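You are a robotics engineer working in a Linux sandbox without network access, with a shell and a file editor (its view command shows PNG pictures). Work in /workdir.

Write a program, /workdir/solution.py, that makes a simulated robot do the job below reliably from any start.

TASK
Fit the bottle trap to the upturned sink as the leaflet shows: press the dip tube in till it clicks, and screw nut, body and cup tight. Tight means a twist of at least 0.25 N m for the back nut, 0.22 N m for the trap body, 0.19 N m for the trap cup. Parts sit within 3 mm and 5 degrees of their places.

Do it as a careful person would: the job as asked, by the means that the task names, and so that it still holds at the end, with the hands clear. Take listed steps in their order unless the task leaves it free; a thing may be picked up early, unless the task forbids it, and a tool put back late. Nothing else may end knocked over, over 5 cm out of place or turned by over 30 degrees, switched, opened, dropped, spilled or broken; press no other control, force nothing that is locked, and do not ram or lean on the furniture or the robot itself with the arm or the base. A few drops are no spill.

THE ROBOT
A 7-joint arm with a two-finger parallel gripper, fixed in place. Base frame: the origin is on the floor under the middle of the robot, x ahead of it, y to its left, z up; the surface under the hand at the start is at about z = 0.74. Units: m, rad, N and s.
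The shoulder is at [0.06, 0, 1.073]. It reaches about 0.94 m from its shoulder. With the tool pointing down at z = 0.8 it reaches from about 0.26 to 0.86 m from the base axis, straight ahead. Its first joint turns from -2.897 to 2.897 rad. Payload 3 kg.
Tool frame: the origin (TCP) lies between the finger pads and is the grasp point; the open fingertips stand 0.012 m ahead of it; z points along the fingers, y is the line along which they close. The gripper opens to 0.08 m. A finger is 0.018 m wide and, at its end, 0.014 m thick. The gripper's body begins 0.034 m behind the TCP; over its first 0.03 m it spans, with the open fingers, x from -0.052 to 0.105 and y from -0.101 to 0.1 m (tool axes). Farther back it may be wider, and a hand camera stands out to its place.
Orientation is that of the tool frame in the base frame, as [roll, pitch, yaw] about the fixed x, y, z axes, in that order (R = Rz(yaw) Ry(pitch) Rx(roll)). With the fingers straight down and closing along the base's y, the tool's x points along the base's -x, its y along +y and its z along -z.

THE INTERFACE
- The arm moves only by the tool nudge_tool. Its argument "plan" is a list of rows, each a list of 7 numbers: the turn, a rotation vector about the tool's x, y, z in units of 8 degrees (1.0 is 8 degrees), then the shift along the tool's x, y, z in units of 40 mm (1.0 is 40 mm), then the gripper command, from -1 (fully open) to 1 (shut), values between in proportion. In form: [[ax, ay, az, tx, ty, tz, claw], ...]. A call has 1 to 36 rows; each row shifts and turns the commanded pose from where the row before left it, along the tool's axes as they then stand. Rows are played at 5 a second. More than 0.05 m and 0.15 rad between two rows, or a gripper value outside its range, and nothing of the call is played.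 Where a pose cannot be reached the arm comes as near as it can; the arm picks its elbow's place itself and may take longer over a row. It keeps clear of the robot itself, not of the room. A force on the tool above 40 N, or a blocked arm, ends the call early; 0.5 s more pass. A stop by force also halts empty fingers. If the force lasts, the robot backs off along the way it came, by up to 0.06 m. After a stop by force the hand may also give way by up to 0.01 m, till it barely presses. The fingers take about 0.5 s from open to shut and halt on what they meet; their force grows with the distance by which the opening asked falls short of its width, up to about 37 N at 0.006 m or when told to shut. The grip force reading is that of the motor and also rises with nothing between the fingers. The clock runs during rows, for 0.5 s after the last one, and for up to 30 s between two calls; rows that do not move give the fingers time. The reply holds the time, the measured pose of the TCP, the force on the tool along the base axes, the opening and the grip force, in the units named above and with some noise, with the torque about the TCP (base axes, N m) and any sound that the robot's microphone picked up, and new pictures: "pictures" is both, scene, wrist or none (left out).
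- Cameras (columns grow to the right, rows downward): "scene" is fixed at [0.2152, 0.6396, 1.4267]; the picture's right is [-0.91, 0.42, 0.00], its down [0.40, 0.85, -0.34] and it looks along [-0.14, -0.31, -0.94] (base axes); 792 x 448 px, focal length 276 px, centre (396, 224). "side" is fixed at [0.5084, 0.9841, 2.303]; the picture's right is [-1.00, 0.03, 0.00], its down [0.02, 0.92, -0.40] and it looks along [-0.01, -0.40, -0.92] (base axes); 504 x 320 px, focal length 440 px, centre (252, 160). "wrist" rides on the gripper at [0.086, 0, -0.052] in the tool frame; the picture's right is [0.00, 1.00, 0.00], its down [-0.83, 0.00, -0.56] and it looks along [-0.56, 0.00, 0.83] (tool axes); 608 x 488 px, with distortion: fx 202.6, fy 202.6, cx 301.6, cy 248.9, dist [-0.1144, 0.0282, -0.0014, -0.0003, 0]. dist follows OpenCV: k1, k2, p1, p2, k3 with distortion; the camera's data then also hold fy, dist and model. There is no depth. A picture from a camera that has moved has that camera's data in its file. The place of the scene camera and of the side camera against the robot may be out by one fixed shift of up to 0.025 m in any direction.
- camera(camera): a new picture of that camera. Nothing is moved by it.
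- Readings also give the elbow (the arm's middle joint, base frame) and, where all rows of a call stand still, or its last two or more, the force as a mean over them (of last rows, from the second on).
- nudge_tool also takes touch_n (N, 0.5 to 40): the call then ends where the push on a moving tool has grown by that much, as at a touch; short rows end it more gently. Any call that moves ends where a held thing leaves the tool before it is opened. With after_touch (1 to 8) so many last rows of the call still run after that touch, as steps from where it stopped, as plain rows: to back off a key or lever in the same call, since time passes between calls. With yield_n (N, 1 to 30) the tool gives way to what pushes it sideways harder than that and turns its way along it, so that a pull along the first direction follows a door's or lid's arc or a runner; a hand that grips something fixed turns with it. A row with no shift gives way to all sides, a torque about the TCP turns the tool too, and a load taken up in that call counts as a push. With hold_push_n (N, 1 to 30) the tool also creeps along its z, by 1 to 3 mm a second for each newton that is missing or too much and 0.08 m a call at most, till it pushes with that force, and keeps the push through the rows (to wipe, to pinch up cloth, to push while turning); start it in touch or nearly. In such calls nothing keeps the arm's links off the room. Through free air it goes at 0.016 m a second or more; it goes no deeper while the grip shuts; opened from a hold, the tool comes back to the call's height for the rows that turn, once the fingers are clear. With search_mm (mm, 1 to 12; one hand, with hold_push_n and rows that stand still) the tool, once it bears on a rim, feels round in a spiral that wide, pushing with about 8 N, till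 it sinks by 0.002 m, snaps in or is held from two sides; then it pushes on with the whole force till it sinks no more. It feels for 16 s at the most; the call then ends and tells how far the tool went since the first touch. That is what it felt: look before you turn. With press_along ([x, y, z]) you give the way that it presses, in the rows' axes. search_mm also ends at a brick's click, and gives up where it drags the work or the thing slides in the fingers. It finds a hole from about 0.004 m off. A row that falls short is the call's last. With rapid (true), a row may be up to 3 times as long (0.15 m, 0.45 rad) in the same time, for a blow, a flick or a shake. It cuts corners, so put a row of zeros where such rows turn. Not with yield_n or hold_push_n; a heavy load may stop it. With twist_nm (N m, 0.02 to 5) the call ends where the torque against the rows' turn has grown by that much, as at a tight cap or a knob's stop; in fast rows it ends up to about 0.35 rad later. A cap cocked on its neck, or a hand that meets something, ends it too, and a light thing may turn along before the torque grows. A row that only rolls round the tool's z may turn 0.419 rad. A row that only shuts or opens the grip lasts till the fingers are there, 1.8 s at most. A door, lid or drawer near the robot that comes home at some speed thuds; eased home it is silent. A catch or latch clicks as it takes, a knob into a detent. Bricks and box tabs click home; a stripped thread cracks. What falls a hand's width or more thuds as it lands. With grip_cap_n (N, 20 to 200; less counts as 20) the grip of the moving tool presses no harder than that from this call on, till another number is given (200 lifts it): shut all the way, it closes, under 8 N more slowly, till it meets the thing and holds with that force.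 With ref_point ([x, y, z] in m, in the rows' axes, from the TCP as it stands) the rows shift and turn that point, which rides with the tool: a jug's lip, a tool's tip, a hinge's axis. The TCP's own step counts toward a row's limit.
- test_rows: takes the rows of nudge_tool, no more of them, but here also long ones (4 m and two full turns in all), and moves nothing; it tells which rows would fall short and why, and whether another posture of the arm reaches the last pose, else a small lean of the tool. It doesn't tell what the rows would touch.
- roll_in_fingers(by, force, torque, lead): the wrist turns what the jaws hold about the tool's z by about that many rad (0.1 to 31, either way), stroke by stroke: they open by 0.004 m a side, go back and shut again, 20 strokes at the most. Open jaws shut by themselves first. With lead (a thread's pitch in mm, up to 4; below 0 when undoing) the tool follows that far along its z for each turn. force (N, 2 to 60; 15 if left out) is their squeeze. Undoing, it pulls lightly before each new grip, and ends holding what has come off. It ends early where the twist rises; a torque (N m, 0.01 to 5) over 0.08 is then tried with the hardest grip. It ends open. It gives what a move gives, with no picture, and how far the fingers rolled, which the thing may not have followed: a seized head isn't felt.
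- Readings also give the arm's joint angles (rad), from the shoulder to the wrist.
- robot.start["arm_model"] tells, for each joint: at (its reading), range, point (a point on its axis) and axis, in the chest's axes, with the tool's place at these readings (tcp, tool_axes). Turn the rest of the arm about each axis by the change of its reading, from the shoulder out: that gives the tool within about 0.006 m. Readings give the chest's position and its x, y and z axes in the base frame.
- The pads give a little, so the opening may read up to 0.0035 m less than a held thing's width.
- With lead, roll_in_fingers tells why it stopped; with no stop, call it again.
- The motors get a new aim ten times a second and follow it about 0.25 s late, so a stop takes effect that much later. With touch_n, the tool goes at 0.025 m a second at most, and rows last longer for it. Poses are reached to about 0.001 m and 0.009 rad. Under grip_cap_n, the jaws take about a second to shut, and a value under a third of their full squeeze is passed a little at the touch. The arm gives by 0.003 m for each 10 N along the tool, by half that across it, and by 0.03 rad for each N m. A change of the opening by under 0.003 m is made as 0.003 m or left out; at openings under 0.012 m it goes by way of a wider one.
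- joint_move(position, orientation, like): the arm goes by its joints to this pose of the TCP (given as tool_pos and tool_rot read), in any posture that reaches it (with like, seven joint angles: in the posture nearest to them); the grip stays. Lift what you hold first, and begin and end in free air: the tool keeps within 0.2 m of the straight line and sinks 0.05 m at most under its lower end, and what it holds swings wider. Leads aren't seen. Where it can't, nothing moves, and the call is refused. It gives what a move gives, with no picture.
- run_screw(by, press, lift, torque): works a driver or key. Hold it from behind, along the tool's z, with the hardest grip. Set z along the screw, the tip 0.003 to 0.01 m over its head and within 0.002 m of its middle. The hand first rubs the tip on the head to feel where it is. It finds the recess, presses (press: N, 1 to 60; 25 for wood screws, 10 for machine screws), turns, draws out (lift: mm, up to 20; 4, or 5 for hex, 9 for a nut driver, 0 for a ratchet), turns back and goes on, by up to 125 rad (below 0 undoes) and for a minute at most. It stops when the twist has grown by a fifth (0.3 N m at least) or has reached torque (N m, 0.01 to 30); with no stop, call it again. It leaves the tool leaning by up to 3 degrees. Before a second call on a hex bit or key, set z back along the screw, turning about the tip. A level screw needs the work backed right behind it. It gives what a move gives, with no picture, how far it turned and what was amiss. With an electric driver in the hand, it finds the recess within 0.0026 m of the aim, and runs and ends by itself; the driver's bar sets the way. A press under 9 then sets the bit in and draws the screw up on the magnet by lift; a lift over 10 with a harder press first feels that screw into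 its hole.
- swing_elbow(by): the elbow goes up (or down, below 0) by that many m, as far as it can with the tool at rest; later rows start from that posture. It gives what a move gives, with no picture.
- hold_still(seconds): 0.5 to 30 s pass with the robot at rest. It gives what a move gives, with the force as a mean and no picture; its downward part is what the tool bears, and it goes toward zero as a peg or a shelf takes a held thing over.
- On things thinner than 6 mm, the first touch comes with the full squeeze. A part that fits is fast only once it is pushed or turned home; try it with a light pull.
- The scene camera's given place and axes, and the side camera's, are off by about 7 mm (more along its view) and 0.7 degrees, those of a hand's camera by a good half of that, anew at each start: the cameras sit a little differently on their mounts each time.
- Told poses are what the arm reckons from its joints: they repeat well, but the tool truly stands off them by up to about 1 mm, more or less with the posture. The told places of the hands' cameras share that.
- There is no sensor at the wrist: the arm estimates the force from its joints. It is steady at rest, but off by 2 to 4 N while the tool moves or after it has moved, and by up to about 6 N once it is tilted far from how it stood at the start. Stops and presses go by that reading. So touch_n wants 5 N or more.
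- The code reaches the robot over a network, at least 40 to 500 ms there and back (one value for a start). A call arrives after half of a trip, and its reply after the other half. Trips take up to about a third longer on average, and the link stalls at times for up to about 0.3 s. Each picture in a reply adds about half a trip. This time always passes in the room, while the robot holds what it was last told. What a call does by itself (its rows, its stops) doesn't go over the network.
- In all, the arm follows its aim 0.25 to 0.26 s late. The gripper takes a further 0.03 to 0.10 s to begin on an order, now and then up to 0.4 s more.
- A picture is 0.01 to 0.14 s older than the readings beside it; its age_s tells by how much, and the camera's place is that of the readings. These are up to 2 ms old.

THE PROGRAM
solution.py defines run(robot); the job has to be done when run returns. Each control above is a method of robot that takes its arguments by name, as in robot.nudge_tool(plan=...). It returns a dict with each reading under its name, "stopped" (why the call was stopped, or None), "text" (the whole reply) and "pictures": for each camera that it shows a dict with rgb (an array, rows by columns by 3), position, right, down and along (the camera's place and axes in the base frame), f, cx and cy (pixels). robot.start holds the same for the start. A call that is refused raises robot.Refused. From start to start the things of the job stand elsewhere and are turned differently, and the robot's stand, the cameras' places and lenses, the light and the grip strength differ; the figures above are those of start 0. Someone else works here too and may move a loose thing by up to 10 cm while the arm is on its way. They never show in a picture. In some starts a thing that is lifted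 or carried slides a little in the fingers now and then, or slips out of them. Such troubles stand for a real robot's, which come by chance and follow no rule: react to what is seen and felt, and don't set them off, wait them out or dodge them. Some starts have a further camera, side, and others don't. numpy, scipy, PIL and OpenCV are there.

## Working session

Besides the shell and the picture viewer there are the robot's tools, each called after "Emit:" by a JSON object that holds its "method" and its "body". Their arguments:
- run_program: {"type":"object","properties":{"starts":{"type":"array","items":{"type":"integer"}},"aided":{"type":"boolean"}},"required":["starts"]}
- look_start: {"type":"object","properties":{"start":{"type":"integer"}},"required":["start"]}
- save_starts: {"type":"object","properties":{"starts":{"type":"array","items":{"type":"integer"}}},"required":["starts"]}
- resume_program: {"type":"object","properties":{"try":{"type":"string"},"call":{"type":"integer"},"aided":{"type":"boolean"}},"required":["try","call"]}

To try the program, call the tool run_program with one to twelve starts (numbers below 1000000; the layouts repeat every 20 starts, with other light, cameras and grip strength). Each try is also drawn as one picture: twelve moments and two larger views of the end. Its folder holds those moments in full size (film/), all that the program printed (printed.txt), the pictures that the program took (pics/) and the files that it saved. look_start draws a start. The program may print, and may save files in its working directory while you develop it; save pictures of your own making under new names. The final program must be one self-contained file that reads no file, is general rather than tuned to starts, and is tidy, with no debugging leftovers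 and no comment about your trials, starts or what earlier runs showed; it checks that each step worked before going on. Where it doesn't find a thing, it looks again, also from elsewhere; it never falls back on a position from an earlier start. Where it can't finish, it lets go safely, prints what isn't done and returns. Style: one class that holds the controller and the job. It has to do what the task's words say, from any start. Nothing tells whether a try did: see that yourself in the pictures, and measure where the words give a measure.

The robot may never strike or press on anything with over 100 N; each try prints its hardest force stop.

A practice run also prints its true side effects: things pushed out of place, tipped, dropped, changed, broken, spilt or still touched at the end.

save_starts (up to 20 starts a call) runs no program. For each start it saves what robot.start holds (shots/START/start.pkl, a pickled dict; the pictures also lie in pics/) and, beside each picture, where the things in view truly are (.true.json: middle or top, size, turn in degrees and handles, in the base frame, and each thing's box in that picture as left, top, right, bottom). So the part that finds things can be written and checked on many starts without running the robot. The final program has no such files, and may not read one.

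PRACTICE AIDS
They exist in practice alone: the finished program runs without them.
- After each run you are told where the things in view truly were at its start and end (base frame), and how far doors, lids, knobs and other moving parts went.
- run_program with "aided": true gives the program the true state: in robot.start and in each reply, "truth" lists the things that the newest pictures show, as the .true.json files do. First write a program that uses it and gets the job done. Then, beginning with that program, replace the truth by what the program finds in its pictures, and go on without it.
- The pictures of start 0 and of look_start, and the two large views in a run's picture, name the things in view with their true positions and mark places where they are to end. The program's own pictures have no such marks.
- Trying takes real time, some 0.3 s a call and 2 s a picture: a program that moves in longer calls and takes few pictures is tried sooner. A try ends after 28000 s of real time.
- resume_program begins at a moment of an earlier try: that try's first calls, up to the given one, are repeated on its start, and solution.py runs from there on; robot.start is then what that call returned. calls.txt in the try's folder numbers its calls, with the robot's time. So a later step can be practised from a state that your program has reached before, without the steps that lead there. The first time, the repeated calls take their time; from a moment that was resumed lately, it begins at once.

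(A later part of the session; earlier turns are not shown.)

View /workdir/runs/047_start32/film.png

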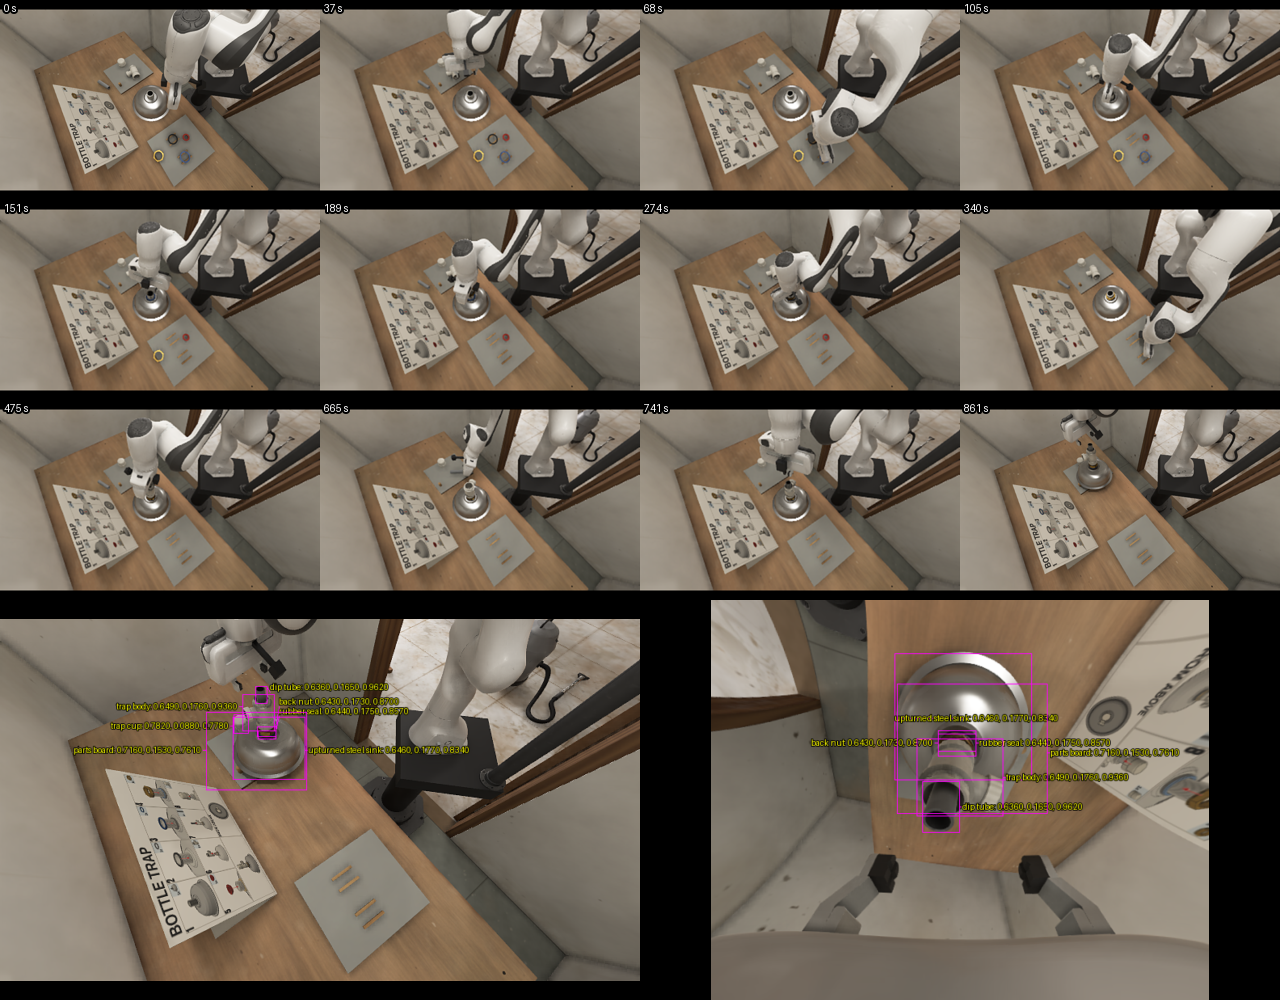

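```bash
cd /workdir; awk -F'[][ ]' '$2>=335 && $2<=392' runs/047_start32/log.txt | cut -c1-250 | sed 's/ q [-0-9. ]*//' | head -120
```

```text
[335 704s]      . nudge 1  p [495.8 367.9 980.1] e [-0.4  0.4  0.3] F [1.4 2.7 1.2] tz 0.21 op 23.1
[336 705s]      . nudge 1  p [495.8 367.9 980. ] e [-0.4  0.4  0.2] F [1.5 3.2 0.6] tz 0.22 op 37.0
[337 707s]      . nudge 5  p [521.7 348.6 995.8] e [-0.4 -0.  -0.3] F [-0.1  2.8 -0.2] tz 0.10 op 37.0
[337 707s]    < set_on = None  (38s)
[337 707s]    > press tube
[337 707s]      > stand_over 257.861 0.012 0.646
[338 708s]        . nudge 1  p [521.6 348.7 996.8] e [-0.5  0.1  0.7] F [ 0.4  2.9 -0.4] tz 0.13 op 12.0
[339 709s]        . nudge 4  p [ 521.5  348.9 1086.5] e [-0.1  0.2 -0.3] F [2.1 1.8 0.1] tz 0.10 op 12.0
[340 713s]        . joint 0  p [ 491.2  371.2 1086.5] e [-0.3  0.5 -0.3] F [-0.9  0.1 -2. ] tz -0.10 op 12.0
[341 714s]        . joint 0  p [ 491.8  371.2 1010.3] e [0.3 0.5 0.4] F [-0.8  0.9 -0.1] tz -0.05 op 12.0
[342 715s]        . nudge 1 {'pictures': 'wrist'} p [ 491.6  371.2 1010.3] e [0.1 0.5 0.4] F [-0.9  0.9 -0.2] tz -0.04 op 12.0
[342 715s]        < track_stack [view] = True sink at [491.4 371.  807. ] tilt 0.0 err [ 0.4  0.  -0. ] true tilt 0 axis [491.4 371.  740. ] (0s)
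[343 716s]        . nudge 1  p [ 491.6  371.2 1010.3] e [0.2 0.2 0.4] F [-0.8  0.8 -0.3] tz -0.04 op 12.0
[343 716s]      < stand_over = None  (6s)
[344 720s]      . nudge 21 {'touch_n': 6} p [491.5 371.6 998.5] e [0.1 0.6 0. ] F [-0.4  0.2  0.3] tz 0.00 op 12.0stopped in row 17: the force on the tool changed by as much as was asked; the commanded pose now
[345 722s]      . nudge 7 {'hold_push_n': 12} p [491.6 371.5 998.2] e [0.2 0.5 0. ] F [-1.1  0.2 12. ] tz -0.01 op 12.0
[346 724s]      . nudge 7 {'hold_push_n': 18} p [492.  371.8 998.1] e [0.6 0.8 0. ] F [-1.3 -0.4 17.7] tz -0.03 op 12.0
[347 726s]      . nudge 7 {'hold_push_n': 23} p [492.1 371.4 997.1] e [0.7 0.4 0. ] F [-2.8 -3.9 22. ] tz 0.00 op 12.0heard: snap snap
[348 728s]      . nudge 7 {'hold_push_n': 15} p [492.  371.4 997.2] e [0.6 0.4 0. ] F [-1.  -2.6 14.4] tz -0.01 op 12.0
[349 730s]      . nudge 7 {'hold_push_n': 7} p [492.1 371.3 997.2] e [0.7 0.3 0. ] F [-1.6 -1.8  7. ] tz -0.04 op 12.0
[350 732s]      . nudge 7 {'hold_push_n': 2} p [491.3 371.4 997. ] e [-0.1  0.4  0. ] F [ 0.6 -0.5  1.9] tz -0.04 op 12.0
[351 733s]      . nudge 4  p [ 491.5  371.1 1025.8] e [ 0.1  0.1 -1.2] F [-0.3  1.  -1.1] tz -0.05 op 12.0
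[351 733s]    < press = True  (46s)
[351 733s]    > inspect tube
[351 733s]      > seen_on_stack tube
[352 735s]        . joint 0  p [ 489.3  372.5 1060.2] e [-0.1  0.5  0.3] F [-1.8  0.  -2.5] tz -0.01 op 12.0
[353 736s]        . nudge 1 {'pictures': 'wrist'} p [ 489.3  372.3 1059.6] e [-0.1  0.3 -0.3] F [-1.9 -0.2 -1.9] tz 0.06 op 12.0
[354 739s]        . joint 0  p [ 489.9  369.3 1060.4] e [-0.2  0.1  0.5] F [ 0.5  1.3 -0.8] tz 0.04 op 12.0
[355 740s]        . nudge 1 {'pictures': 'wrist'} p [ 489.9  369.4 1060.2] e [-0.2  0.2  0.3] F [ 0.4  1.1 -0.6] tz 0.04 op 12.0
[355 740s]        < track_stack [view,view] = True sink at [491.5 371.1 807. ] tilt 0.0 err [ 0.5  0.1 -0. ] true tilt 0 axis [491.5 371.1 740. ] (0s)
[355 740s]      < seen_on_stack = True tube at [491.  370.  935.8] tilt 1.7 err [-0.  -1.  -0.2] true tilt 0 sink at [491.5 371.1 807. ] tilt 0.0 err [ 0.5  0.1 -0. ] true tilt 0 (6s)
[355 740s]    < inspect = False  (6s)
[355 740s]    > inspect tube
[355 740s]      > seen_on_stack tube
[356 741s]        . joint 0  p [ 489.9  369.4 1060.3] e [-0.3  0.1  0.4] F [ 0.3  1.4 -0.5] tz 0.04 op 12.0
[357 742s]        . nudge 1 {'pictures': 'wrist'} p [ 489.9  369.4 1060.3] e [-0.3  0.1  0.4] F [ 0.5  1.3 -0.7] tz 0.04 op 12.0
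[358 745s]        . joint 0  p [ 489.2  372.1 1060.1] e [-0.3  0.   0.2] F [-1.2  0.9 -1.4] tz 0.05 op 12.0
[359 746s]        . nudge 1 {'pictures': 'wrist'} p [ 489.3  372.  1060.1] e [-0.2 -0.1  0.2] F [-0.9  1.  -1.5] tz 0.05 op 12.0
[359 746s]        < track_stack [view,view] = True sink at [491.6 370.8 807. ] tilt 0.0 err [ 0.6 -0.2 -0. ] true tilt 0 axis [491.6 370.8 740. ] (0s)
[359 746s]      < seen_on_stack = True tube at [491.3 370.5 936.2] tilt 0.0 err [ 0.3 -0.5  0.2] true tilt 0 sink at [491.6 370.8 807. ] tilt 0.0 err [ 0.6 -0.2 -0. ] true tilt 0 (6s)
[359 746s]    < inspect = True  (6s)
[359 746s]    > press tube
[359 746s]      > stand_over 255.217 0.012 0.646
[360 747s]        . nudge 1  p [ 489.3  372.  1060.1] e [-0.2 -0.1  0.2] F [-1.   0.7 -1.5] tz 0.06 op 12.0
[361 749s]        . joint 0  p [ 491.9  370.6 1036.7] e [ 0.3 -0.2 -0.5] F [-1.1  2.1 -0.7] tz -0.10 op 12.0
[362 750s]        . joint 0  p [ 491.8  371.1 1007.6] e [0.2 0.3 0.4] F [-1.   1.7 -0.6] tz -0.02 op 12.0
[363 750s]        . nudge 1 {'pictures': 'wrist'} p [ 491.7  371.  1007.6] e [0.1 0.2 0.4] F [-1.   1.8 -0.3] tz -0.03 op 12.0
[363 750s]        < track_stack [view] = True sink at [491.7 370.8 807. ] tilt 0.0 err [ 0.7 -0.2 -0. ] true tilt 0 axis [491.7 370.8 740. ] (0s)
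[364 751s]        . nudge 1  p [ 491.7  371.  1007.6] e [-0.1  0.2  0.4] F [-0.8  1.8 -0.6] tz -0.02 op 12.0
[364 751s]      < stand_over = None  (4s)
[365 755s]      . nudge 21 {'touch_n': 6} p [491.8 371.1 997.2] e [0.  0.3 0. ] F [-1.2  1.2  0.4] tz 0.02 op 12.0stopped in row 15: the force on the tool changed by as much as was asked; the commanded pose now
[366 757s]      . nudge 7 {'hold_push_n': 12} p [491.9 371.3 997.1] e [0.1 0.5 0. ] F [-4.4 -1.7 13.2] tz 0.02 op 12.0
[367 759s]      . nudge 7 {'hold_push_n': 18} p [492.  371.4 997. ] e [0.2 0.6 0. ] F [-5.7 -3.1 18.9] tz 0.00 op 12.0
[368 761s]      . nudge 7 {'hold_push_n': 23} p [492.  371.4 997. ] e [0.2 0.6 0. ] F [-6.7 -3.9 22.7] tz 0.00 op 12.0
[369 763s]      . nudge 7 {'hold_push_n': 27} p [492.  371.5 997. ] e [0.2 0.7 0. ] F [-5.4 -4.2 28. ] tz 0.01 op 12.0
[370 765s]      . nudge 7 {'hold_push_n': 30} p [492.  371.5 997. ] e [0.2 0.7 0. ] F [-6.2 -4.7 31.8] tz 0.02 op 12.0
[371 767s]      . nudge 7 {'hold_push_n': 30} p [492.  371.5 997. ] e [0.2 0.7 0. ] F [-5.4 -2.  29.6] tz 0.00 op 12.0
[372 769s]      . nudge 7 {'hold_push_n': 22} p [492.  371.6 997. ] e [0.2 0.8 0. ] F [-4.  -2.8 22.3] tz 0.04 op 12.0
[373 771s]      . nudge 7 {'hold_push_n': 14} p [492.1 371.5 997.1] e [0.3 0.7 0. ] F [-4.4 -1.5 14.7] tz 0.03 op 12.0
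[374 773s]      . nudge 7 {'hold_push_n': 6} p [491.8 371.4 997.1] e [0.  0.6 0. ] F [-0.1  0.3  5.1] tz 0.00 op 12.0
[375 775s]      . nudge 7 {'hold_push_n': 2} p [492.  371.1 997.1] e [0.2 0.3 0. ] F [-1.   1.4  2.1] tz 0.02 op 12.2
[376 776s]      . nudge 4  p [ 491.9  370.4 1026. ] e [ 0.1 -0.4 -1.1] F [-1.1  0.8 -2.9] tz -0.04 op 12.0
[376 776s]      > resists_pull
[377 777s]        . nudge 1  p [ 491.9  370.4 1025.9] e [ 0.1 -0.4 -1.2] F [-1.   0.6 -2.8] tz -0.03 op 44.1
[378 780s]        . nudge 10  p [492.  370.6 979.8] e [ 0.2 -0.2 -1.2] F [-0.5  1.6  0.7] tz 0.01 op 44.1
[379 781s]        . nudge 1  p [491.8 370.8 979.8] e [ 0.   0.  -1.2] F [-1.4  2.7  0.5] tz 0.03 op 24.8
[380 783s]        . nudge 17 {'touch_n': 6} p [491.8 370.9 979.8] e [0.  0.1 0. ] F [-1.3  1.4  0.3] tz 0.04 op 24.8stopped in row 8: the force on the tool changed by as much as was asked; the commanded pose no
[381 784s]        . nudge 1  p [491.8 370.9 979.9] e [0.  0.1 0.1] F [-0.7  1.5  0. ] tz 0.02 op 43.7
[382 785s]        . nudge 4  p [ 491.5  370.6 1009.7] e [-0.3 -0.2 -0.1] F [ 0.2  1.6 -0.4] tz -0.08 op 43.7
[382 785s]      < resists_pull = True  (10s)
[382 785s]    < press = True  (83s)
[382 785s]    > inspect tube
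[382 785s]      > seen_on_stack tube
[383 786s]        . nudge 1  p [ 491.3  370.3 1039.6] e [-0.2 -0.3 -0.1] F [-0.7 -0.1 -0.8] tz 0.07 op 43.7
[384 788s]        . joint 0  p [ 490.   371.6 1059.8] e [ 0.3 -0.1 -0.1] F [-0.9  1.4 -1.2] tz 0.03 op 43.7
[385 789s]        . nudge 1 {'pictures': 'wrist'} p [ 490.   371.6 1059.7] e [ 0.3 -0.1 -0.2] F [-0.9  1.4 -1.2] tz 0.02 op 43.7
[386 792s]        . joint 0  p [ 490.2  368.9 1060. ] e [-0.3 -0.1  0.1] F [-0.5  0.1 -0.8] tz 0.02 op 43.7
[387 793s]        . nudge 1 {'pictures': 'wrist'} p [ 490.1  368.9 1060. ] e [-0.4 -0.1  0.1] F [-0.4  0.3 -0.8] tz 0.03 op 43.7
[387 793s]        < track_stack [view,view] = True sink at [491.9 371.  807. ] tilt 0.0 err [-0.1  0.  -0. ] true tilt 0 axis [491.9 371.  740. ] (0s)
[387 793s]      < seen_on_stack = True tube at [491.  370.1 935.6] tilt 1.9 err [-1.  -0.9 -0.4] true tilt 0 sink at [491.9 371.  807. ] tilt 0.0 err [-0.1  0.  -0. ] true tilt 0 (6s)
[387 793s]    < inspect = False  (6s)
[387 793s]    > inspect tube
[387 793s]      > seen_on_stack tube
[388 794s]        . joint 0  p [ 490.1  368.9 1060. ] e [-0.5 -0.4  0.1] F [-0.7  0.2 -0.6] tz 0.02 op 43.7
[389 795s]        . nudge 1 {'pictures': 'wrist'} p [ 490.1  368.9 1060. ] e [-0.5 -0.4  0.1] F [-0.6  0.2 -0.6] tz 0.01 op 43.7
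[390 798s]        . joint 0  p [ 490.4  371.7 1059.7] e [ 0.5 -0.3 -0.2] F [-0.5  0.9 -1.1] tz 0.00 op 43.7
[391 799s]        . nudge 1 {'pictures': 'wrist'} p [ 490.2  371.8 1059.9] e [ 0.3 -0.2  0. ] F [-0.5  0.7 -1.2] tz 0.00 op 43.7
[391 799s]        < track_stack [view,view] = True sink at [492.2 371.  807. ] tilt 0.0 err [ 0.2 -0.  -0. ] true tilt 0 axis [492.2 371.  740. ] (0s)
[391 799s]      < seen_on_stack = True tube at [491. 370. 936.] tilt 1.8 err [-1. -1. -0.] true tilt 0 sink at [492.2 371.  807. ] tilt 0.0 err [ 0.2 -0.  -0. ] true tilt 0 (6s)
[391 799s]    < inspect = False  (6s)
[391 799s]    > fetch tube
[391 799s]      > seen_on_stack tube
[392 800s]        . joint 0  p [ 490.2  371.8 1059.8] e [ 0.  -0.1 -0.1] F [-0.3  0.8 -1.2] tz 0.00 op 43.7
```

```bash
cd /workdir; awk -F'[][ ]' '$2>=393' runs/047_start32/log.txt | cut -c1-300 | sed 's/ q [-0-9. ]*//' | cut -c1-215 | head -100
```

```text
[393 801s]        . nudge 1 {'pictures': 'wrist'} p [ 490.2  371.8 1059.9] e [ 0.  -0.1  0. ] F [-0.5  0.8 -1.2] tz -0.01 op 43.7
[394 804s]        . joint 0  p [ 490.9  369.1 1060.1] e [-0.  -0.1  0.2] F [-0.7  2.1 -0.7] tz -0.01 op 43.7
[395 805s]        . nudge 1 {'pictures': 'wrist'} p [ 490.8  369.3 1060.3] e [-0.1  0.1  0.4] F [-0.8  2.1 -0.7] tz -0.02 op 43.7
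[395 805s]        < track_stack [view,view] = True sink at [492.2 371.  807. ] tilt 0.0 err [ 0.2  0.  -0. ] true tilt 0 axis [492.2 371.  740. ] (0s)
[395 805s]      < seen_on_stack = True tube at [491.2 370.1 936.1] tilt 1.6 err [-0.8 -0.9  0.1] true tilt 0 sink at [492.2 371.  807. ] tilt 0.0 err [ 0.2  0.  -0. ] true tilt 0 (5s)
[395 805s]      < plan_grasp tube = plan(cost 1.1 slant 53 h 91 op 42 skew 0)  (0s)
[395 805s]      > pick tube plan(cost 1.1 slant 53 h 91 op 42 skew 0)
[396 807s]        . nudge 1  p [ 490.8  369.3 1060.2] e [-0.1  0.1  0.3] F [-0.6  2.2 -0.8] tz -0.01 op 43.7
[397 809s]        . joint 0  p [ 491.3  340.3 1031. ] e [-0.1  0.   0.4] F [ 0.5  0.8 -0.8] tz -0.25 op 43.7
[398 810s]        . joint 0  p [ 491.6  340.8 1000.8] e [0.2 0.5 0.2] F [ 0.6  1.3 -0.9] tz -0.07 op 43.7
[399 811s]        . nudge 1 {'pictures': 'wrist'} p [ 491.5  340.8 1000.9] e [0.1 0.5 0.3] F [ 0.4  1.3 -0.9] tz -0.10 op 43.7
[400 814s]        . nudge 11 {'touch_n': 8} p [491.3 366.2 980.5] e [-0.6 -0.1 -0.4] F [ 0.6  1.  -0.6] tz -0.03 op 43.7
[401 816s]        . nudge 5 {'touch_n': 8} p [491.8 369.  979. ] e [-0.1 -0.5  0.6] F [ 0.7  1.6 -0.7] tz -0.10 op 43.7
[402 816s]        . nudge 1  p [491.8 369.4 979.1] e [-0.1 -0.1  0.7] F [ 0.4  1.3 -1.1] tz -0.08 op 24.4
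[403 819s]        . nudge 12  p [ 492.4  369.6 1068.2] e [ 0.5  0.1 -0.1] F [ -1.    1.6 -13.9] tz -0.28 op 24.1
[404 820s]        . nudge 1 {'pictures': 'wrist'} p [ 492.4  369.6 1068. ] e [ 0.5  0.1 -0.3] F [ -0.9   1.4 -14.1] tz -0.27 op 24.1
[404 820s]        < check_load view = RAISED RuntimeError('the tube is not seen in the hand') tube at [ 491.7  371.3 1025.2] tilt 1.5 err [-0.3  0.3  0.2] true tilt 1 load [71.7 -0.3 57.3] axis [-79.9   0.7 -60.2] (
[404 820s]      < pick = RAISED RuntimeError('the tube is not seen in the hand')  (18s)
[404 820s]    < fetch = RAISED RuntimeError('the tube is not seen in the hand')  (24s)
[404 820s]    > let_go
[404 820s]      > put_down
[404 820s]        < plan_rest = [[594.7 131.8 767.2],0]  (0s)
[405 822s]        . nudge 1  p [ 492.4  369.9 1096.7] e [-0.   0.3 -0.5] F [ -0.3   1.2 -13. ] tz -0.25 op 24.1
[406 828s]        . joint 0  p [ 603.9  136.8 1013.2] e [0. 0. 0.] F [6.1 3.1 2.7] tz -0.19 op 22.9heard: pop | stopped: the force on the tool passed its limit at 45 N (the readings are from after the stop); the com
[406 828s]      < put_down = RAISED RuntimeError('the force on the tool passed its limit at 45 N (the readings are from after the stop); the commanded pose is now the measured one')  (27s)
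[407 830s]      . nudge 1  p [ 603.7  136.9 1013.2] e [-0.2  0.1  0. ] F [-1.3 -0.6 -1.8] tz -0.19 op 39.7
[408 831s]      . nudge 6  p [ 601.2  137.2 1044.3] e [0. 0. 0.] F [-2.   0.3 -2.5] tz -0.25 op 39.7
[408 831s]    < let_go = None  (34s)
[408 831s]    > fetch tube
[408 831s]      > locate tube
[408 831s]        > look_closely tube [633.3 167.9 765.4]
[409 833s]          . joint 0  p [ 619.8  152.8 1014.1] e [0. 0. 0.] F [ 0.4 -0.6 -0.3] tz -0.13 op 39.9heard: snap | stopped: the force on the tool passed its limit at 57 N (the readings are from after the stop); t
[409 833s]        < look_closely = RAISED RuntimeError('the force on the tool passed its limit at 57 N (the readings are from after the stop); the commanded pose is now the measured one')  (2s)
[409 833s]      < locate = RAISED RuntimeError('the force on the tool passed its limit at 57 N (the readings are from after the stop); the commanded pose is now the measured one') tube at [633.3 167.9 765.4] tilt 91
[409 833s]    < fetch = RAISED RuntimeError('the force on the tool passed its limit at 57 N (the readings are from after the stop); the commanded pose is now the measured one')  (2s)
[409 833s]    > let_go
[410 834s]      . nudge 1  p [ 619.1  152.3 1014.8] e [-0.7 -0.5  0.7] F [-1.4  0.1 -0.9] tz -0.24 op 54.0
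[411 835s]      . nudge 6  p [ 618.9  151.4 1054.5] e [-0.9 -1.4  0.4] F [-1.7 -1.  -1.8] tz -0.19 op 54.0
[411 835s]    < let_go = None  (4s)
[411 835s]    > fetch tube
[411 835s]      > locate tube
[411 835s]        > look_closely tube [633.3 167.9 765.4]
[412 837s]          . joint 0  p [628.  164.2 976.9] e [0. 0. 0.] F [-0.1  1.1  0.1] tz -0.13 op 54.0stopped: the force on the tool passed its limit at 188 N (the readings are from after the stop); the commanded pos
[412 837s]        < look_closely = RAISED RuntimeError('the force on the tool passed its limit at 188 N (the readings are from after the stop); the commanded pose is now the measured one')  (1s)
[412 837s]      < locate = RAISED RuntimeError('the force on the tool passed its limit at 188 N (the readings are from after the stop); the commanded pose is now the measured one') tube at [633.3 167.9 765.4] tilt 9
[412 837s]    < fetch = RAISED RuntimeError('the force on the tool passed its limit at 188 N (the readings are from after the stop); the commanded pose is now the measured one')  (1s)
[412 837s]    > let_go
[413 838s]      . nudge 1  p [628.  164.3 976.9] e [0.  0.1 0. ] F [-1.1  0.8 -0.8] tz -0.13 op 67.8
[414 839s]      . nudge 5  p [ 627.7  164.4 1016.3] e [-0.3  0.2 -0.6] F [-1.6  0.3 -1.8] tz 0.01 op 67.8
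[414 839s]    < let_go = None  (4s)
[414 839s]    > fetch tube
[414 839s]      > locate tube
[414 839s]        > look_closely tube [633.3 167.9 765.4]
[415 840s]          . joint 0  p [634.6 166.1 977.1] e [0. 0. 0.] F [-3.1 -0.5  3.1] tz -0.07 op 67.8stopped: the force on the tool passed its limit at 158 N (the readings are from after the stop); the commanded pos
[415 840s]        < look_closely = RAISED RuntimeError('the force on the tool passed its limit at 158 N (the readings are from after the stop); the commanded pose is now the measured one')  (1s)
[415 840s]      < locate = RAISED RuntimeError('the force on the tool passed its limit at 158 N (the readings are from after the stop); the commanded pose is now the measured one') tube at [633.3 167.9 765.4] tilt 9
[415 840s]    < fetch = RAISED RuntimeError('the force on the tool passed its limit at 158 N (the readings are from after the stop); the commanded pose is now the measured one')  (1s)
[415 840s]    > let_go
[416 842s]      . nudge 1  p [634.5 166.  977. ] e [-0.1 -0.1 -0.1] F [-1.6  0.5 -0.9] tz -0.09 op 79.8
[417 844s]      . nudge 5  p [ 633.9  165.9 1016.3] e [-0.7 -0.2 -0.8] F [-1.7  0.6 -2.4] tz -0.13 op 79.8
[417 844s]    < let_go = None  (5s)
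[417 844s]    > fetch tube
[417 844s]      > locate tube
[417 844s]        > look_closely tube [633.3 167.9 765.4]
[418 845s]          . joint 0  p [635.  168.  977.9] e [0. 0. 0.] F [-1.2  1.4 -0.5] tz -0.08 op 79.8stopped: the force on the tool passed its limit at 429 N (the readings are from after the stop); the commanded pos
[418 845s]        < look_closely = RAISED RuntimeError('the force on the tool passed its limit at 429 N (the readings are from after the stop); the commanded pose is now the measured one')  (1s)
[418 845s]      < locate = RAISED RuntimeError('the force on the tool passed its limit at 429 N (the readings are from after the stop); the commanded pose is now the measured one') tube at [633.3 167.9 765.4] tilt 9
[418 845s]    < fetch = RAISED RuntimeError('the force on the tool passed its limit at 429 N (the readings are from after the stop); the commanded pose is now the measured one')  (1s)
[418 845s]    > let_go
[419 846s]      . nudge 1  p [635.3 167.9 977.5] e [ 0.3 -0.1 -0.4] F [-1.4  1.3  0.1] tz -0.08 op 79.8
[420 847s]      . nudge 6  p [ 635.2  167.6 1017.4] e [ 0.2 -0.3 -0.5] F [-0.9  1.6 -1.4] tz -0.06 op 79.8
[420 847s]    < let_go = None  (3s)
[420 847s]    > fetch tube
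[420 847s]      > locate tube
[420 847s]        > look_closely tube [633.3 167.9 765.4]
[421 848s]          . joint 0  p [636.6 169.6 977.4] e [0. 0. 0.] F [-0.3 -0.6 -0.3] tz -0.11 op 79.8stopped: the force on the tool passed its limit at 257 N (the readings are from after the stop); the commanded pos
[421 848s]        < look_closely = RAISED RuntimeError('the force on the tool passed its limit at 257 N (the readings are from after the stop); the commanded pose is now the measured one')  (1s)
[421 848s]      < locate = RAISED RuntimeError('the force on the tool passed its limit at 257 N (the readings are from after the stop); the commanded pose is now the measured one') tube at [633.3 167.9 765.4] tilt 9
[421 848s]    < fetch = RAISED RuntimeError('the force on the tool passed its limit at 257 N (the readings are from after the stop); the commanded pose is now the measured one')  (1s)
[421 848s]    > let_go
[422 849s]      . nudge 1  p [636.7 169.6 977.4] e [0.1 0.  0. ] F [-0.8 -0.4  0.7] tz -0.11 op 79.8
[423 851s]      . nudge 6  p [ 637.3  169.9 1017. ] e [ 0.8  0.3 -0.4] F [-0.1  0.4 -2.3] tz -0.10 op 79.8
[423 851s]    < let_go = None  (3s)
[423 851s]    > fetch tube
[423 851s]      > locate tube
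[423 851s]        > look_closely tube [633.3 167.9 765.4]
[424 852s]          . joint 0  p [636.5 171.2 977.7] e [0. 0. 0.] F [ 0.8 -0.2 -0.8] tz -0.07 op 79.8stopped: the force on the tool passed its limit at 334 N (the readings are from after the stop); the commanded pos
[424 852s]        < look_closely = RAISED RuntimeError('the force on the tool passed its limit at 334 N (the readings are from after the stop); the commanded pose is now the measured one')  (1s)
[424 852s]      < locate = RAISED RuntimeError('the force on the tool passed its limit at 334 N (the readings are from after the stop); the commanded pose is now the measured one') tube at [633.3 167.9 765.4] tilt 9
[424 852s]    < fetch = RAISED RuntimeError('the force on the tool passed its limit at 334 N (the readings are from after the stop); the commanded pose is now the measured one')  (1s)
[424 852s]    > let_go
[425 853s]      . nudge 1  p [636.4 171.4 977.7] e [-0.1  0.2  0. ] F [ 0.  -0.8  2.8] tz -0.02 op 79.8
[426 855s]      . nudge 6  p [ 636.7  171.4 1016.9] e [ 0.2  0.2 -0.8] F [-0.7 -0.2 -0.6] tz -0.09 op 79.8
[426 855s]    < let_go = None  (4s)
[426 855s]    > fetch tube
[426 855s]      > locate tube
[426 855s]        > look_closely tube [633.3 167.9 765.4]
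[427 856s]          . joint 0  p [640.1 173.3 978.6] e [0. 0. 0.] F [-1.3 -0.5 -0.1] tz -0.09 op 79.8stopped: the force on the tool passed its limit at 164 N (the readings are from after the stop); the commanded pos
[427 856s]        < look_closely = RAISED RuntimeError('the force on the tool passed its limit at 164 N (the readings are from after the stop); the commanded pose is now the measured one')  (1s)
[427 856s]      < locate = RAISED RuntimeError('the force on the tool passed its limit at 164 N (the readings are from after the stop); the commanded pose is now the measured one') tube at [633.3 167.9 765.4] tilt 9
```

```bash
cd /workdir; awk '/> install tube/{p=1} p' runs/047_start39/log.txt | grep -v '\] *\. ' | cut -c1-200 | tail -n +20 | head -70; grep -h 'seen_on_stack = True tube' runs/04[1247]*/log.txt | cut -c1-120 | sed 's/.*True//' | head -50
```

```text
[319 717s]        < check_load view = None tube at [ 478.8  356.7 1036.3] tilt 0.4 err [-0.2 -0.3  0.3] true tilt 1 load [78.3 -0.3 46.2] axis [-89.1   0.6 -45.4] (0s)
[319 717s]        < track_stack [view] = True sink at [479.2 356.3 807. ] tilt 0.0 err [ 0.2  0.3 -0. ] true tilt 0 axis [479.2 356.3 740. ] (0s)
[321 720s]        < check_load view = None tube at [ 479.2  356.9 1015.2] tilt 0.2 err [ 0.2 -0.1  0.2] true tilt 0 load [78.5 -0.3 46.2] axis [-89.1   0.6 -45.4] (0s)
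[321 720s]        < track_stack [view] = True sink at [479.2 356.3 807. ] tilt 0.0 err [ 0.2  0.3 -0. ] true tilt 0 axis [479.2 356.3 740. ] (0s)
[321 720s]      < hover = arr  (19s)
[324 738s]      < lower 149.000 = 149.108  (18s)
[327 741s]    < set_on = None  (44s)
[327 741s]    > press tube
[327 741s]      > stand_over 257.308 0.012 0.639
[332 750s]        < track_stack [view] = True sink at [479.6 356.  807. ] tilt 0.0 err [ 0.6  0.  -0. ] true tilt 0 axis [479.6 356.  740. ] (0s)
[333 751s]      < stand_over = None  (6s)
[341 769s]    < press = True  (44s)
[341 769s]    > inspect tube
[341 769s]      > seen_on_stack tube
[345 776s]        < track_stack [view,view] = True sink at [479.3 356.2 807. ] tilt 0.0 err [ 0.3  0.2 -0. ] true tilt 0 axis [479.3 356.2 740. ] (0s)
[345 776s]      < seen_on_stack = True tube at [478.4 354.9 936.4] tilt 2.1 err [-0.6 -1.1  0.4] true tilt 0 sink at [479.3 356.2 807. ] tilt 0.0 err [ 0.3  0.2 -0. ] true tilt 0 (6s)
[345 776s]    < inspect = False  (6s)
[345 776s]    > inspect tube
[345 776s]      > seen_on_stack tube
[349 784s]        < track_stack [view,view] = True sink at [479.5 356.2 807. ] tilt 0.0 err [ 0.5  0.2 -0. ] true tilt 0 axis [479.5 356.2 740. ] (0s)
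[349 784s]      < seen_on_stack = True tube at [478.4 355.5 936.1] tilt 1.3 err [-0.6 -0.5  0.1] true tilt 0 sink at [479.5 356.2 807. ] tilt 0.0 err [ 0.5  0.2 -0. ] true tilt 0 (6s)
[349 784s]    < inspect = True  (6s)
[349 784s]    > press tube
[349 784s]      > stand_over 255.048 0.012 0.639
[353 790s]        < track_stack [view] = True sink at [479.  356.2 807. ] tilt 0.0 err [ 0.   0.2 -0. ] true tilt 0 axis [479.  356.2 740. ] (0s)
[354 791s]      < stand_over = None  (5s)
[366 817s]      > resists_pull
[372 827s]      < resists_pull = True  (11s)
[372 827s]    < press = True  (77s)
[372 827s]    > inspect tube
[372 827s]      > seen_on_stack tube
[377 836s]        < track_stack [view,view] = True sink at [479.6 356.5 807. ] tilt 0.0 err [-0.4  0.5 -0. ] true tilt 0 axis [479.6 356.5 740. ] (0s)
[377 836s]      < seen_on_stack = True tube at [478.6 355.4 936. ] tilt 1.8 err [-1.4 -0.6  0. ] true tilt 0 sink at [479.6 356.5 807. ] tilt 0.0 err [-0.4  0.5 -0. ] true tilt 0 (6s)
[377 836s]    < inspect = False  (6s)
[377 836s]    > inspect tube
[377 836s]      > seen_on_stack tube
[381 843s]        < track_stack [view,view] = True sink at [479.8 356.6 807. ] tilt 0.0 err [-0.2  0.6 -0. ] true tilt 0 axis [479.8 356.6 740. ] (0s)
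[381 843s]      < seen_on_stack = True tube at [478.7 355.7 936.4] tilt 1.8 err [-1.3 -0.3  0.4] true tilt 0 sink at [479.8 356.6 807. ] tilt 0.0 err [-0.2  0.6 -0. ] true tilt 0 (5s)
[381 843s]    < inspect = False  (5s)
[381 843s]    > fetch tube
[381 843s]      > seen_on_stack tube
[385 850s]        < track_stack [view,view] = True sink at [479.7 356.4 807. ] tilt 0.0 err [-0.3  0.4 -0. ] true tilt 0 axis [479.7 356.4 740. ] (0s)
[385 850s]      < seen_on_stack = True tube at [478.5 355.5 936.3] tilt 2.0 err [-1.5 -0.5  0.3] true tilt 0 sink at [479.7 356.4 807. ] tilt 0.0 err [-0.3  0.4 -0. ] true tilt 0 (5s)
[385 850s]      < plan_grasp tube = plan(cost 1.2 slant 53 h 91 op 42 skew 0)  (0s)
[385 850s]      > pick tube plan(cost 1.2 slant 53 h 91 op 42 skew 0)
[394 868s]        < check_load view = RAISED RuntimeError('the tube is not seen in the hand') tube at [ 478.5  356.3 1024.7] tilt 2.3 err [-0.5 -0.7 -0.3] true tilt 1 load [71.9  0.2 57.6] axis [-79.9
[394 868s]      < pick = RAISED RuntimeError('the tube is not seen in the hand')  (19s)
[394 868s]    < fetch = RAISED RuntimeError('the tube is not seen in the hand')  (25s)
[394 868s]    > let_go
[394 868s]      > put_down
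[394 868s]        < plan_rest = [[598.1 116.1 767.4],0]  (0s)
[396 876s]      < put_down = RAISED RuntimeError('the held thing left the tool; the commanded pose is now the measured one')  (28s)
[398 878s]    < let_go = None  (29s)
[398 878s]    > fetch tube
[398 878s]      > locate tube
[398 878s]        > look_closely tube [619.9 171.8 768.1]
[399 881s]        < look_closely = RAISED RuntimeError('the force on the tool passed its limit at 55 N (the readings are from after the stop); the commanded pose is now the measured one')  (2s)
[399 881s]      < locate = RAISED RuntimeError('the force on the tool passed its limit at 55 N (the readings are from after the stop); the commanded pose is now the measured one') tube at [619.9 171.8
[399 881s]    < fetch = RAISED RuntimeError('the force on the tool passed its limit at 55 N (the readings are from after the stop); the commanded pose is now the measured one')  (2s)
[399 881s]    > let_go
[401 884s]    < let_go = None  (4s)
[401 884s]    > fetch tube
[401 884s]      > locate tube
[401 884s]        > look_closely tube [619.9 171.8 768.1]
[402 885s]        < look_closely = RAISED RuntimeError('the force on the tool passed its limit at 70 N (the readings are from after the stop); the commanded pose is now the measured one')  (2s)
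[402 885s]      < locate = RAISED RuntimeError('the force on the tool passed its limit at 70 N (the readings are from after the stop); the commanded pose is now the measured one') tube at [619.9 171.8
[402 885s]    < fetch = RAISED RuntimeError('the force on the tool passed its limit at 70 N (the readings are from after the stop); the commanded pose is now the measured one')  (2s)
[402 885s]    > let_go
[404 888s]    < let_go = None  (5s)
[404 888s]    > fetch tube
 tube at [502.4 363.7 935.8] tilt 0.0 err [-0.6  0.7 -0.2] true tilt 0 sink at [50
 tube at [371.  441.8 935.6] tilt 1.2 err [ 0.  -0.2 -0.4] true tilt 0 sink at [37
 tube at [382.2 369.2 935.7] tilt 0.7 err [ 0.2 -0.8 -0.3] true tilt 0 sink at [38
 tube at [514.4 371.3 935.7] tilt 0.0 err [ 0.4 -0.7 -0.3] true tilt 0 sink at [51
 tube at [456.  368.5 935.7] tilt 0.7 err [ 0.  -0.5 -0.3] true tilt 0 sink at [45
 tube at [494.1 424.4 935.9] tilt 1.3 err [-0.9 -1.6 -0.1] true tilt 0 sink at [4
 tube at [296.8 381.9 936. ] tilt 0.0 err [-0.2 -0.1 -0. ] true tilt 0 sink at [29
 tube at [471.8 375.3 935.6] tilt 1.5 err [-1.2 -0.7 -0.4] true tilt 0 sink at [4
 tube at [394.3 440.  936.1] tilt 0.0 err [ 0.3 -1.   0.1] true tilt 0 sink at [39
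 tube at [460.1 375.6 936.4] tilt 0.8 err [ 0.1 -0.4  0.4] true tilt 0 sink at [46
 tube at [383.7 416.  935.9] tilt 1.3 err [-0.3 -1.  -0.1] true tilt 0 sink at [38
 tube at [491.  370.  935.8] tilt 1.7 err [-0.  -1.  -0.2] true tilt 0 sink at [49
 tube at [491.3 370.5 936.2] tilt 0.0 err [ 0.3 -0.5  0.2] true tilt 0 sink at [49
 tube at [491.  370.1 935.6] tilt 1.9 err [-1.  -0.9 -0.4] true tilt 0 sink at [49
 tube at [491. 370. 936.] tilt 1.8 err [-1. -1. -0.] true tilt 0 sink at [492.2 37
 tube at [491.2 370.1 936.1] tilt 1.6 err [-0.8 -0.9  0.1] true tilt 0 sink at [49
 tube at [ 460.1 -120.7  936.4] tilt 0.0 err [-0.9  0.3  0.4] true tilt 0 sink at 
 tube at [467.3 -63.4 935.7] tilt 1.3 err [-0.7  0.6 -0.3] true tilt 0 sink at [46
 tube at [505.3 326.4 935.7] tilt 1.3 err [-0.7 -0.6 -0.3] true tilt 0 sink at [50
 tube at [381.5 417.7 935.3] tilt 1.0 err [-0.5 -0.3 -0.7] true tilt 0 sink at [38
 tube at [478.4 354.9 936.4] tilt 2.1 err [-0.6 -1.1  0.4] true tilt 0 sink at [47
 tube at [478.4 355.5 936.1] tilt 1.3 err [-0.6 -0.5  0.1] true tilt 0 sink at [47
 tube at [478.6 355.4 936. ] tilt 1.8 err [-1.4 -0.6  0. ] true tilt 0 sink at [47
 tube at [478.7 355.7 936.4] tilt 1.8 err [-1.3 -0.3  0.4] true tilt 0 sink at [47
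 tube at [478.5 355.5 936.3] tilt 2.0 err [-1.5 -0.5  0.3] true tilt 0 sink at [47
```

```bash
cd /workdir; for s in 34 35; do awk '/> install gasket/{p=1} /> install body/{p=0} p' runs/047_start$s/log.txt | sed 's/ q [-0-9. ]*//' | grep -B14 -A8 'passed its limit' | head -26| cut -c1-220; echo; done
```

```text
[179 413s]        . nudge 1 {'pictures': 'wrist'} p [ 449.5 -124.6  983.2] e [0.  0.2 0.2] F [0.9 0.7 0.8] tz -0.01 op 51.5
[179 413s]        < track_stack [view,view] = True sink at [ 459.6 -120.9  807. ] tilt 0.0 err [-0.4  0.1 -0. ] true tilt 0 axis [ 459.6 -120.9  740. ] (0s)
[179 413s]      < seen_on_stack = True gasket at [ 460.9 -120.9  877.8] tilt 0.0 err [-0.1  0.1 -0.2] true tilt 1 sink at [ 459.6 -120.9  807. ] tilt 0.0 err [-0.4  0.1 -0. ] true tilt 0 (6s)
[179 413s]    < inspect = False  (6s)
[179 413s]    > press gasket
[179 413s]      > stand_over 153.294 0.024 -0.257
[180 415s]        . nudge 1  p [ 449.5 -124.6  983.2] e [0.  0.2 0.2] F [0.9 0.6 0.8] tz 0.00 op 24.4
[181 417s]        . joint 0  p [ 459.4 -121.3  935.5] e [-0.2 -0.4  0.2] F [0.7 0.2 0. ] tz 0.18 op 24.4
[182 418s]        . joint 0  p [ 459.8 -121.1  905.6] e [ 0.2 -0.2  0.3] F [-0.5  0.3  0.2] tz 0.15 op 24.4
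[183 419s]        . nudge 1 {'pictures': 'wrist'} p [ 459.7 -121.2  905.6] e [ 0.1 -0.3  0.3] F [-0.4  0.3  0.3] tz 0.15 op 24.4
[183 419s]        < track_stack [view] = True sink at [ 459.7 -121.   807. ] tilt 0.0 err [-0.3  0.  -0. ] true tilt 0 axis [ 459.7 -121.   740. ] (0s)
[184 420s]        . nudge 1  p [ 459.7 -121.2  905.6] e [-0.1 -0.3  0.3] F [-0.4  0.4  0.2] tz 0.14 op 24.4
[184 420s]      < stand_over = None  (4s)
[185 424s]      . nudge 21 {'touch_n': 6} p [ 459.6 -121.2  895.1] e [-0.2 -0.3  0. ] F [-0.9  0.5  1.5] tz 0.17 op 24.4stopped in row 14: the force on the tool changed by as much as was asked; the commanded pose now lie
[186 426s]      . nudge 7 {'hold_push_n': 12} p [ 459.5 -121.3  893.9] e [0. 0. 0.] F [-0.2  0.9  0.4] tz 0.07 op 24.4stopped in row 5: the force on the tool passed its limit at 40 N (the readings are from after the stop
[186 426s]    < press = RAISED RuntimeError('stopped in row 5: the force on the tool passed its limit at 40 N (the readings are from after the stop); the commanded pose is now the measured one')  (10s)
[186 426s]    > let_go
[187 427s]      . nudge 1  p [ 459.6 -121.3  893.9] e [0.1 0.  0. ] F [0.  1.  0.6] tz 0.07 op 54.5
[188 429s]      . nudge 6  p [ 459.8 -121.2  933.4] e [ 0.3  0.1 -0.5] F [ 1.8 -0.7 -2.2] tz 0.02 op 54.5
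[188 429s]    < let_go = None  (2s)
[188 429s]    > inspect gasket
[188 429s]      > seen_on_stack gasket
[189 431s]        . joint 0  p [ 449.4 -124.8  983.2] e [-0.5  0.3  0.2] F [ 0.2 -0.3 -1.2] tz -0.01 op 54.5
[190 432s]        . nudge 1 {'pictures': 'wrist'} p [ 449.5 -124.9  983.2] e [-0.4  0.2  0.2] F [ 0.2 -0.4 -1.2] tz -0.02 op 54.5

[178 390s]        . nudge 1 {'pictures': 'wrist'} p [464.5 -58.4 980.6] e [ 0.3 -0.2 -0.1] F [-0.5 -0.5 -1.6] tz -0.04 op 51.3
[178 390s]        < track_stack [view,view] = True sink at [466.8 -64.1 807. ] tilt 0.0 err [-0.2 -0.1 -0. ] true tilt 0 axis [466.8 -64.1 740. ] (0s)
[178 390s]      < seen_on_stack = True gasket at [468.2 -63.5 877.2] tilt 0.0 err [ 0.2 -0.5  0.2] true tilt 1 sink at [466.8 -64.1 807. ] tilt 0.0 err [-0.2 -0.1 -0. ] true tilt 0 (5s)
[178 390s]    < inspect = False  (5s)
[178 390s]    > press gasket
[178 390s]      > stand_over 152.743 0.024 -0.137
[179 392s]        . nudge 1  p [464.5 -58.4 980.6] e [ 0.3 -0.2 -0.1] F [-0.4 -0.6 -1.6] tz -0.03 op 24.3
[180 394s]        . joint 0  p [466.6 -64.  934.7] e [-0.2  0.1 -0. ] F [ 0.  -0.5 -1.3] tz 0.09 op 24.3
[181 395s]        . joint 0  p [466.6 -64.3 904.5] e [-0.2 -0.2 -0.2] F [-0.3  0.  -0.7] tz -0.04 op 24.3
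[182 395s]        . nudge 1 {'pictures': 'wrist'} p [466.7 -64.2 904.6] e [-0.1 -0.1 -0.1] F [-0.2  0.1 -1.2] tz -0.05 op 24.3
[182 395s]        < track_stack [view] = True sink at [466.8 -63.4 807. ] tilt 0.0 err [-0.2  0.6 -0. ] true tilt 0 axis [466.8 -63.4 740. ] (0s)
[183 396s]        . nudge 1  p [466.9 -62.9 904.6] e [ 0.1  0.4 -0.1] F [ 0.  -0.2 -1.1] tz -0.05 op 24.3
[183 396s]      < stand_over = None  (4s)
[184 400s]      . nudge 21 {'touch_n': 6} p [467.  -63.1 895. ] e [0.2 0.2 0. ] F [-0.2  0.5 -0.5] tz 0.07 op 24.3stopped in row 12: the force on the tool changed by as much as was asked; the commanded pose now lies on t
[185 401s]      . nudge 7 {'hold_push_n': 12} p [466.7 -62.9 894.8] e [0. 0. 0.] F [-0.2  0.5 -0.6] tz 0.05 op 24.3stopped in row 3: the force on the tool passed its limit at 40 N (the readings are from after the stop); 
[185 401s]    < press = RAISED RuntimeError('stopped in row 3: the force on the tool passed its limit at 40 N (the readings are from after the stop); the commanded pose is now the measured one')  (8s)
[185 401s]    > let_go
[186 402s]      . nudge 1  p [467.2 -63.1 894.8] e [ 0.5 -0.2  0. ] F [ 0.1  0.5 -0.9] tz 0.06 op 54.3
[187 404s]      . nudge 6  p [467.  -63.2 935. ] e [ 0.3 -0.3  0.2] F [ 0.7 -0.3 -1.3] tz -0.15 op 54.3
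[187 404s]    < let_go = None  (2s)
[187 404s]    > inspect gasket
[187 404s]      > seen_on_stack gasket
[188 406s]        . joint 0  p [461.2 -64.6 980.6] e [ 0.1  0.  -0.1] F [ 0.4  0.  -0.3] tz -0.02 op 54.3
[189 406s]        . nudge 1 {'pictures': 'wrist'} p [461.2 -64.7 980.6] e [ 0.1 -0.1 -0.1] F [ 0.3 -0.1 -0.3] tz 0.00 op 54.3
```

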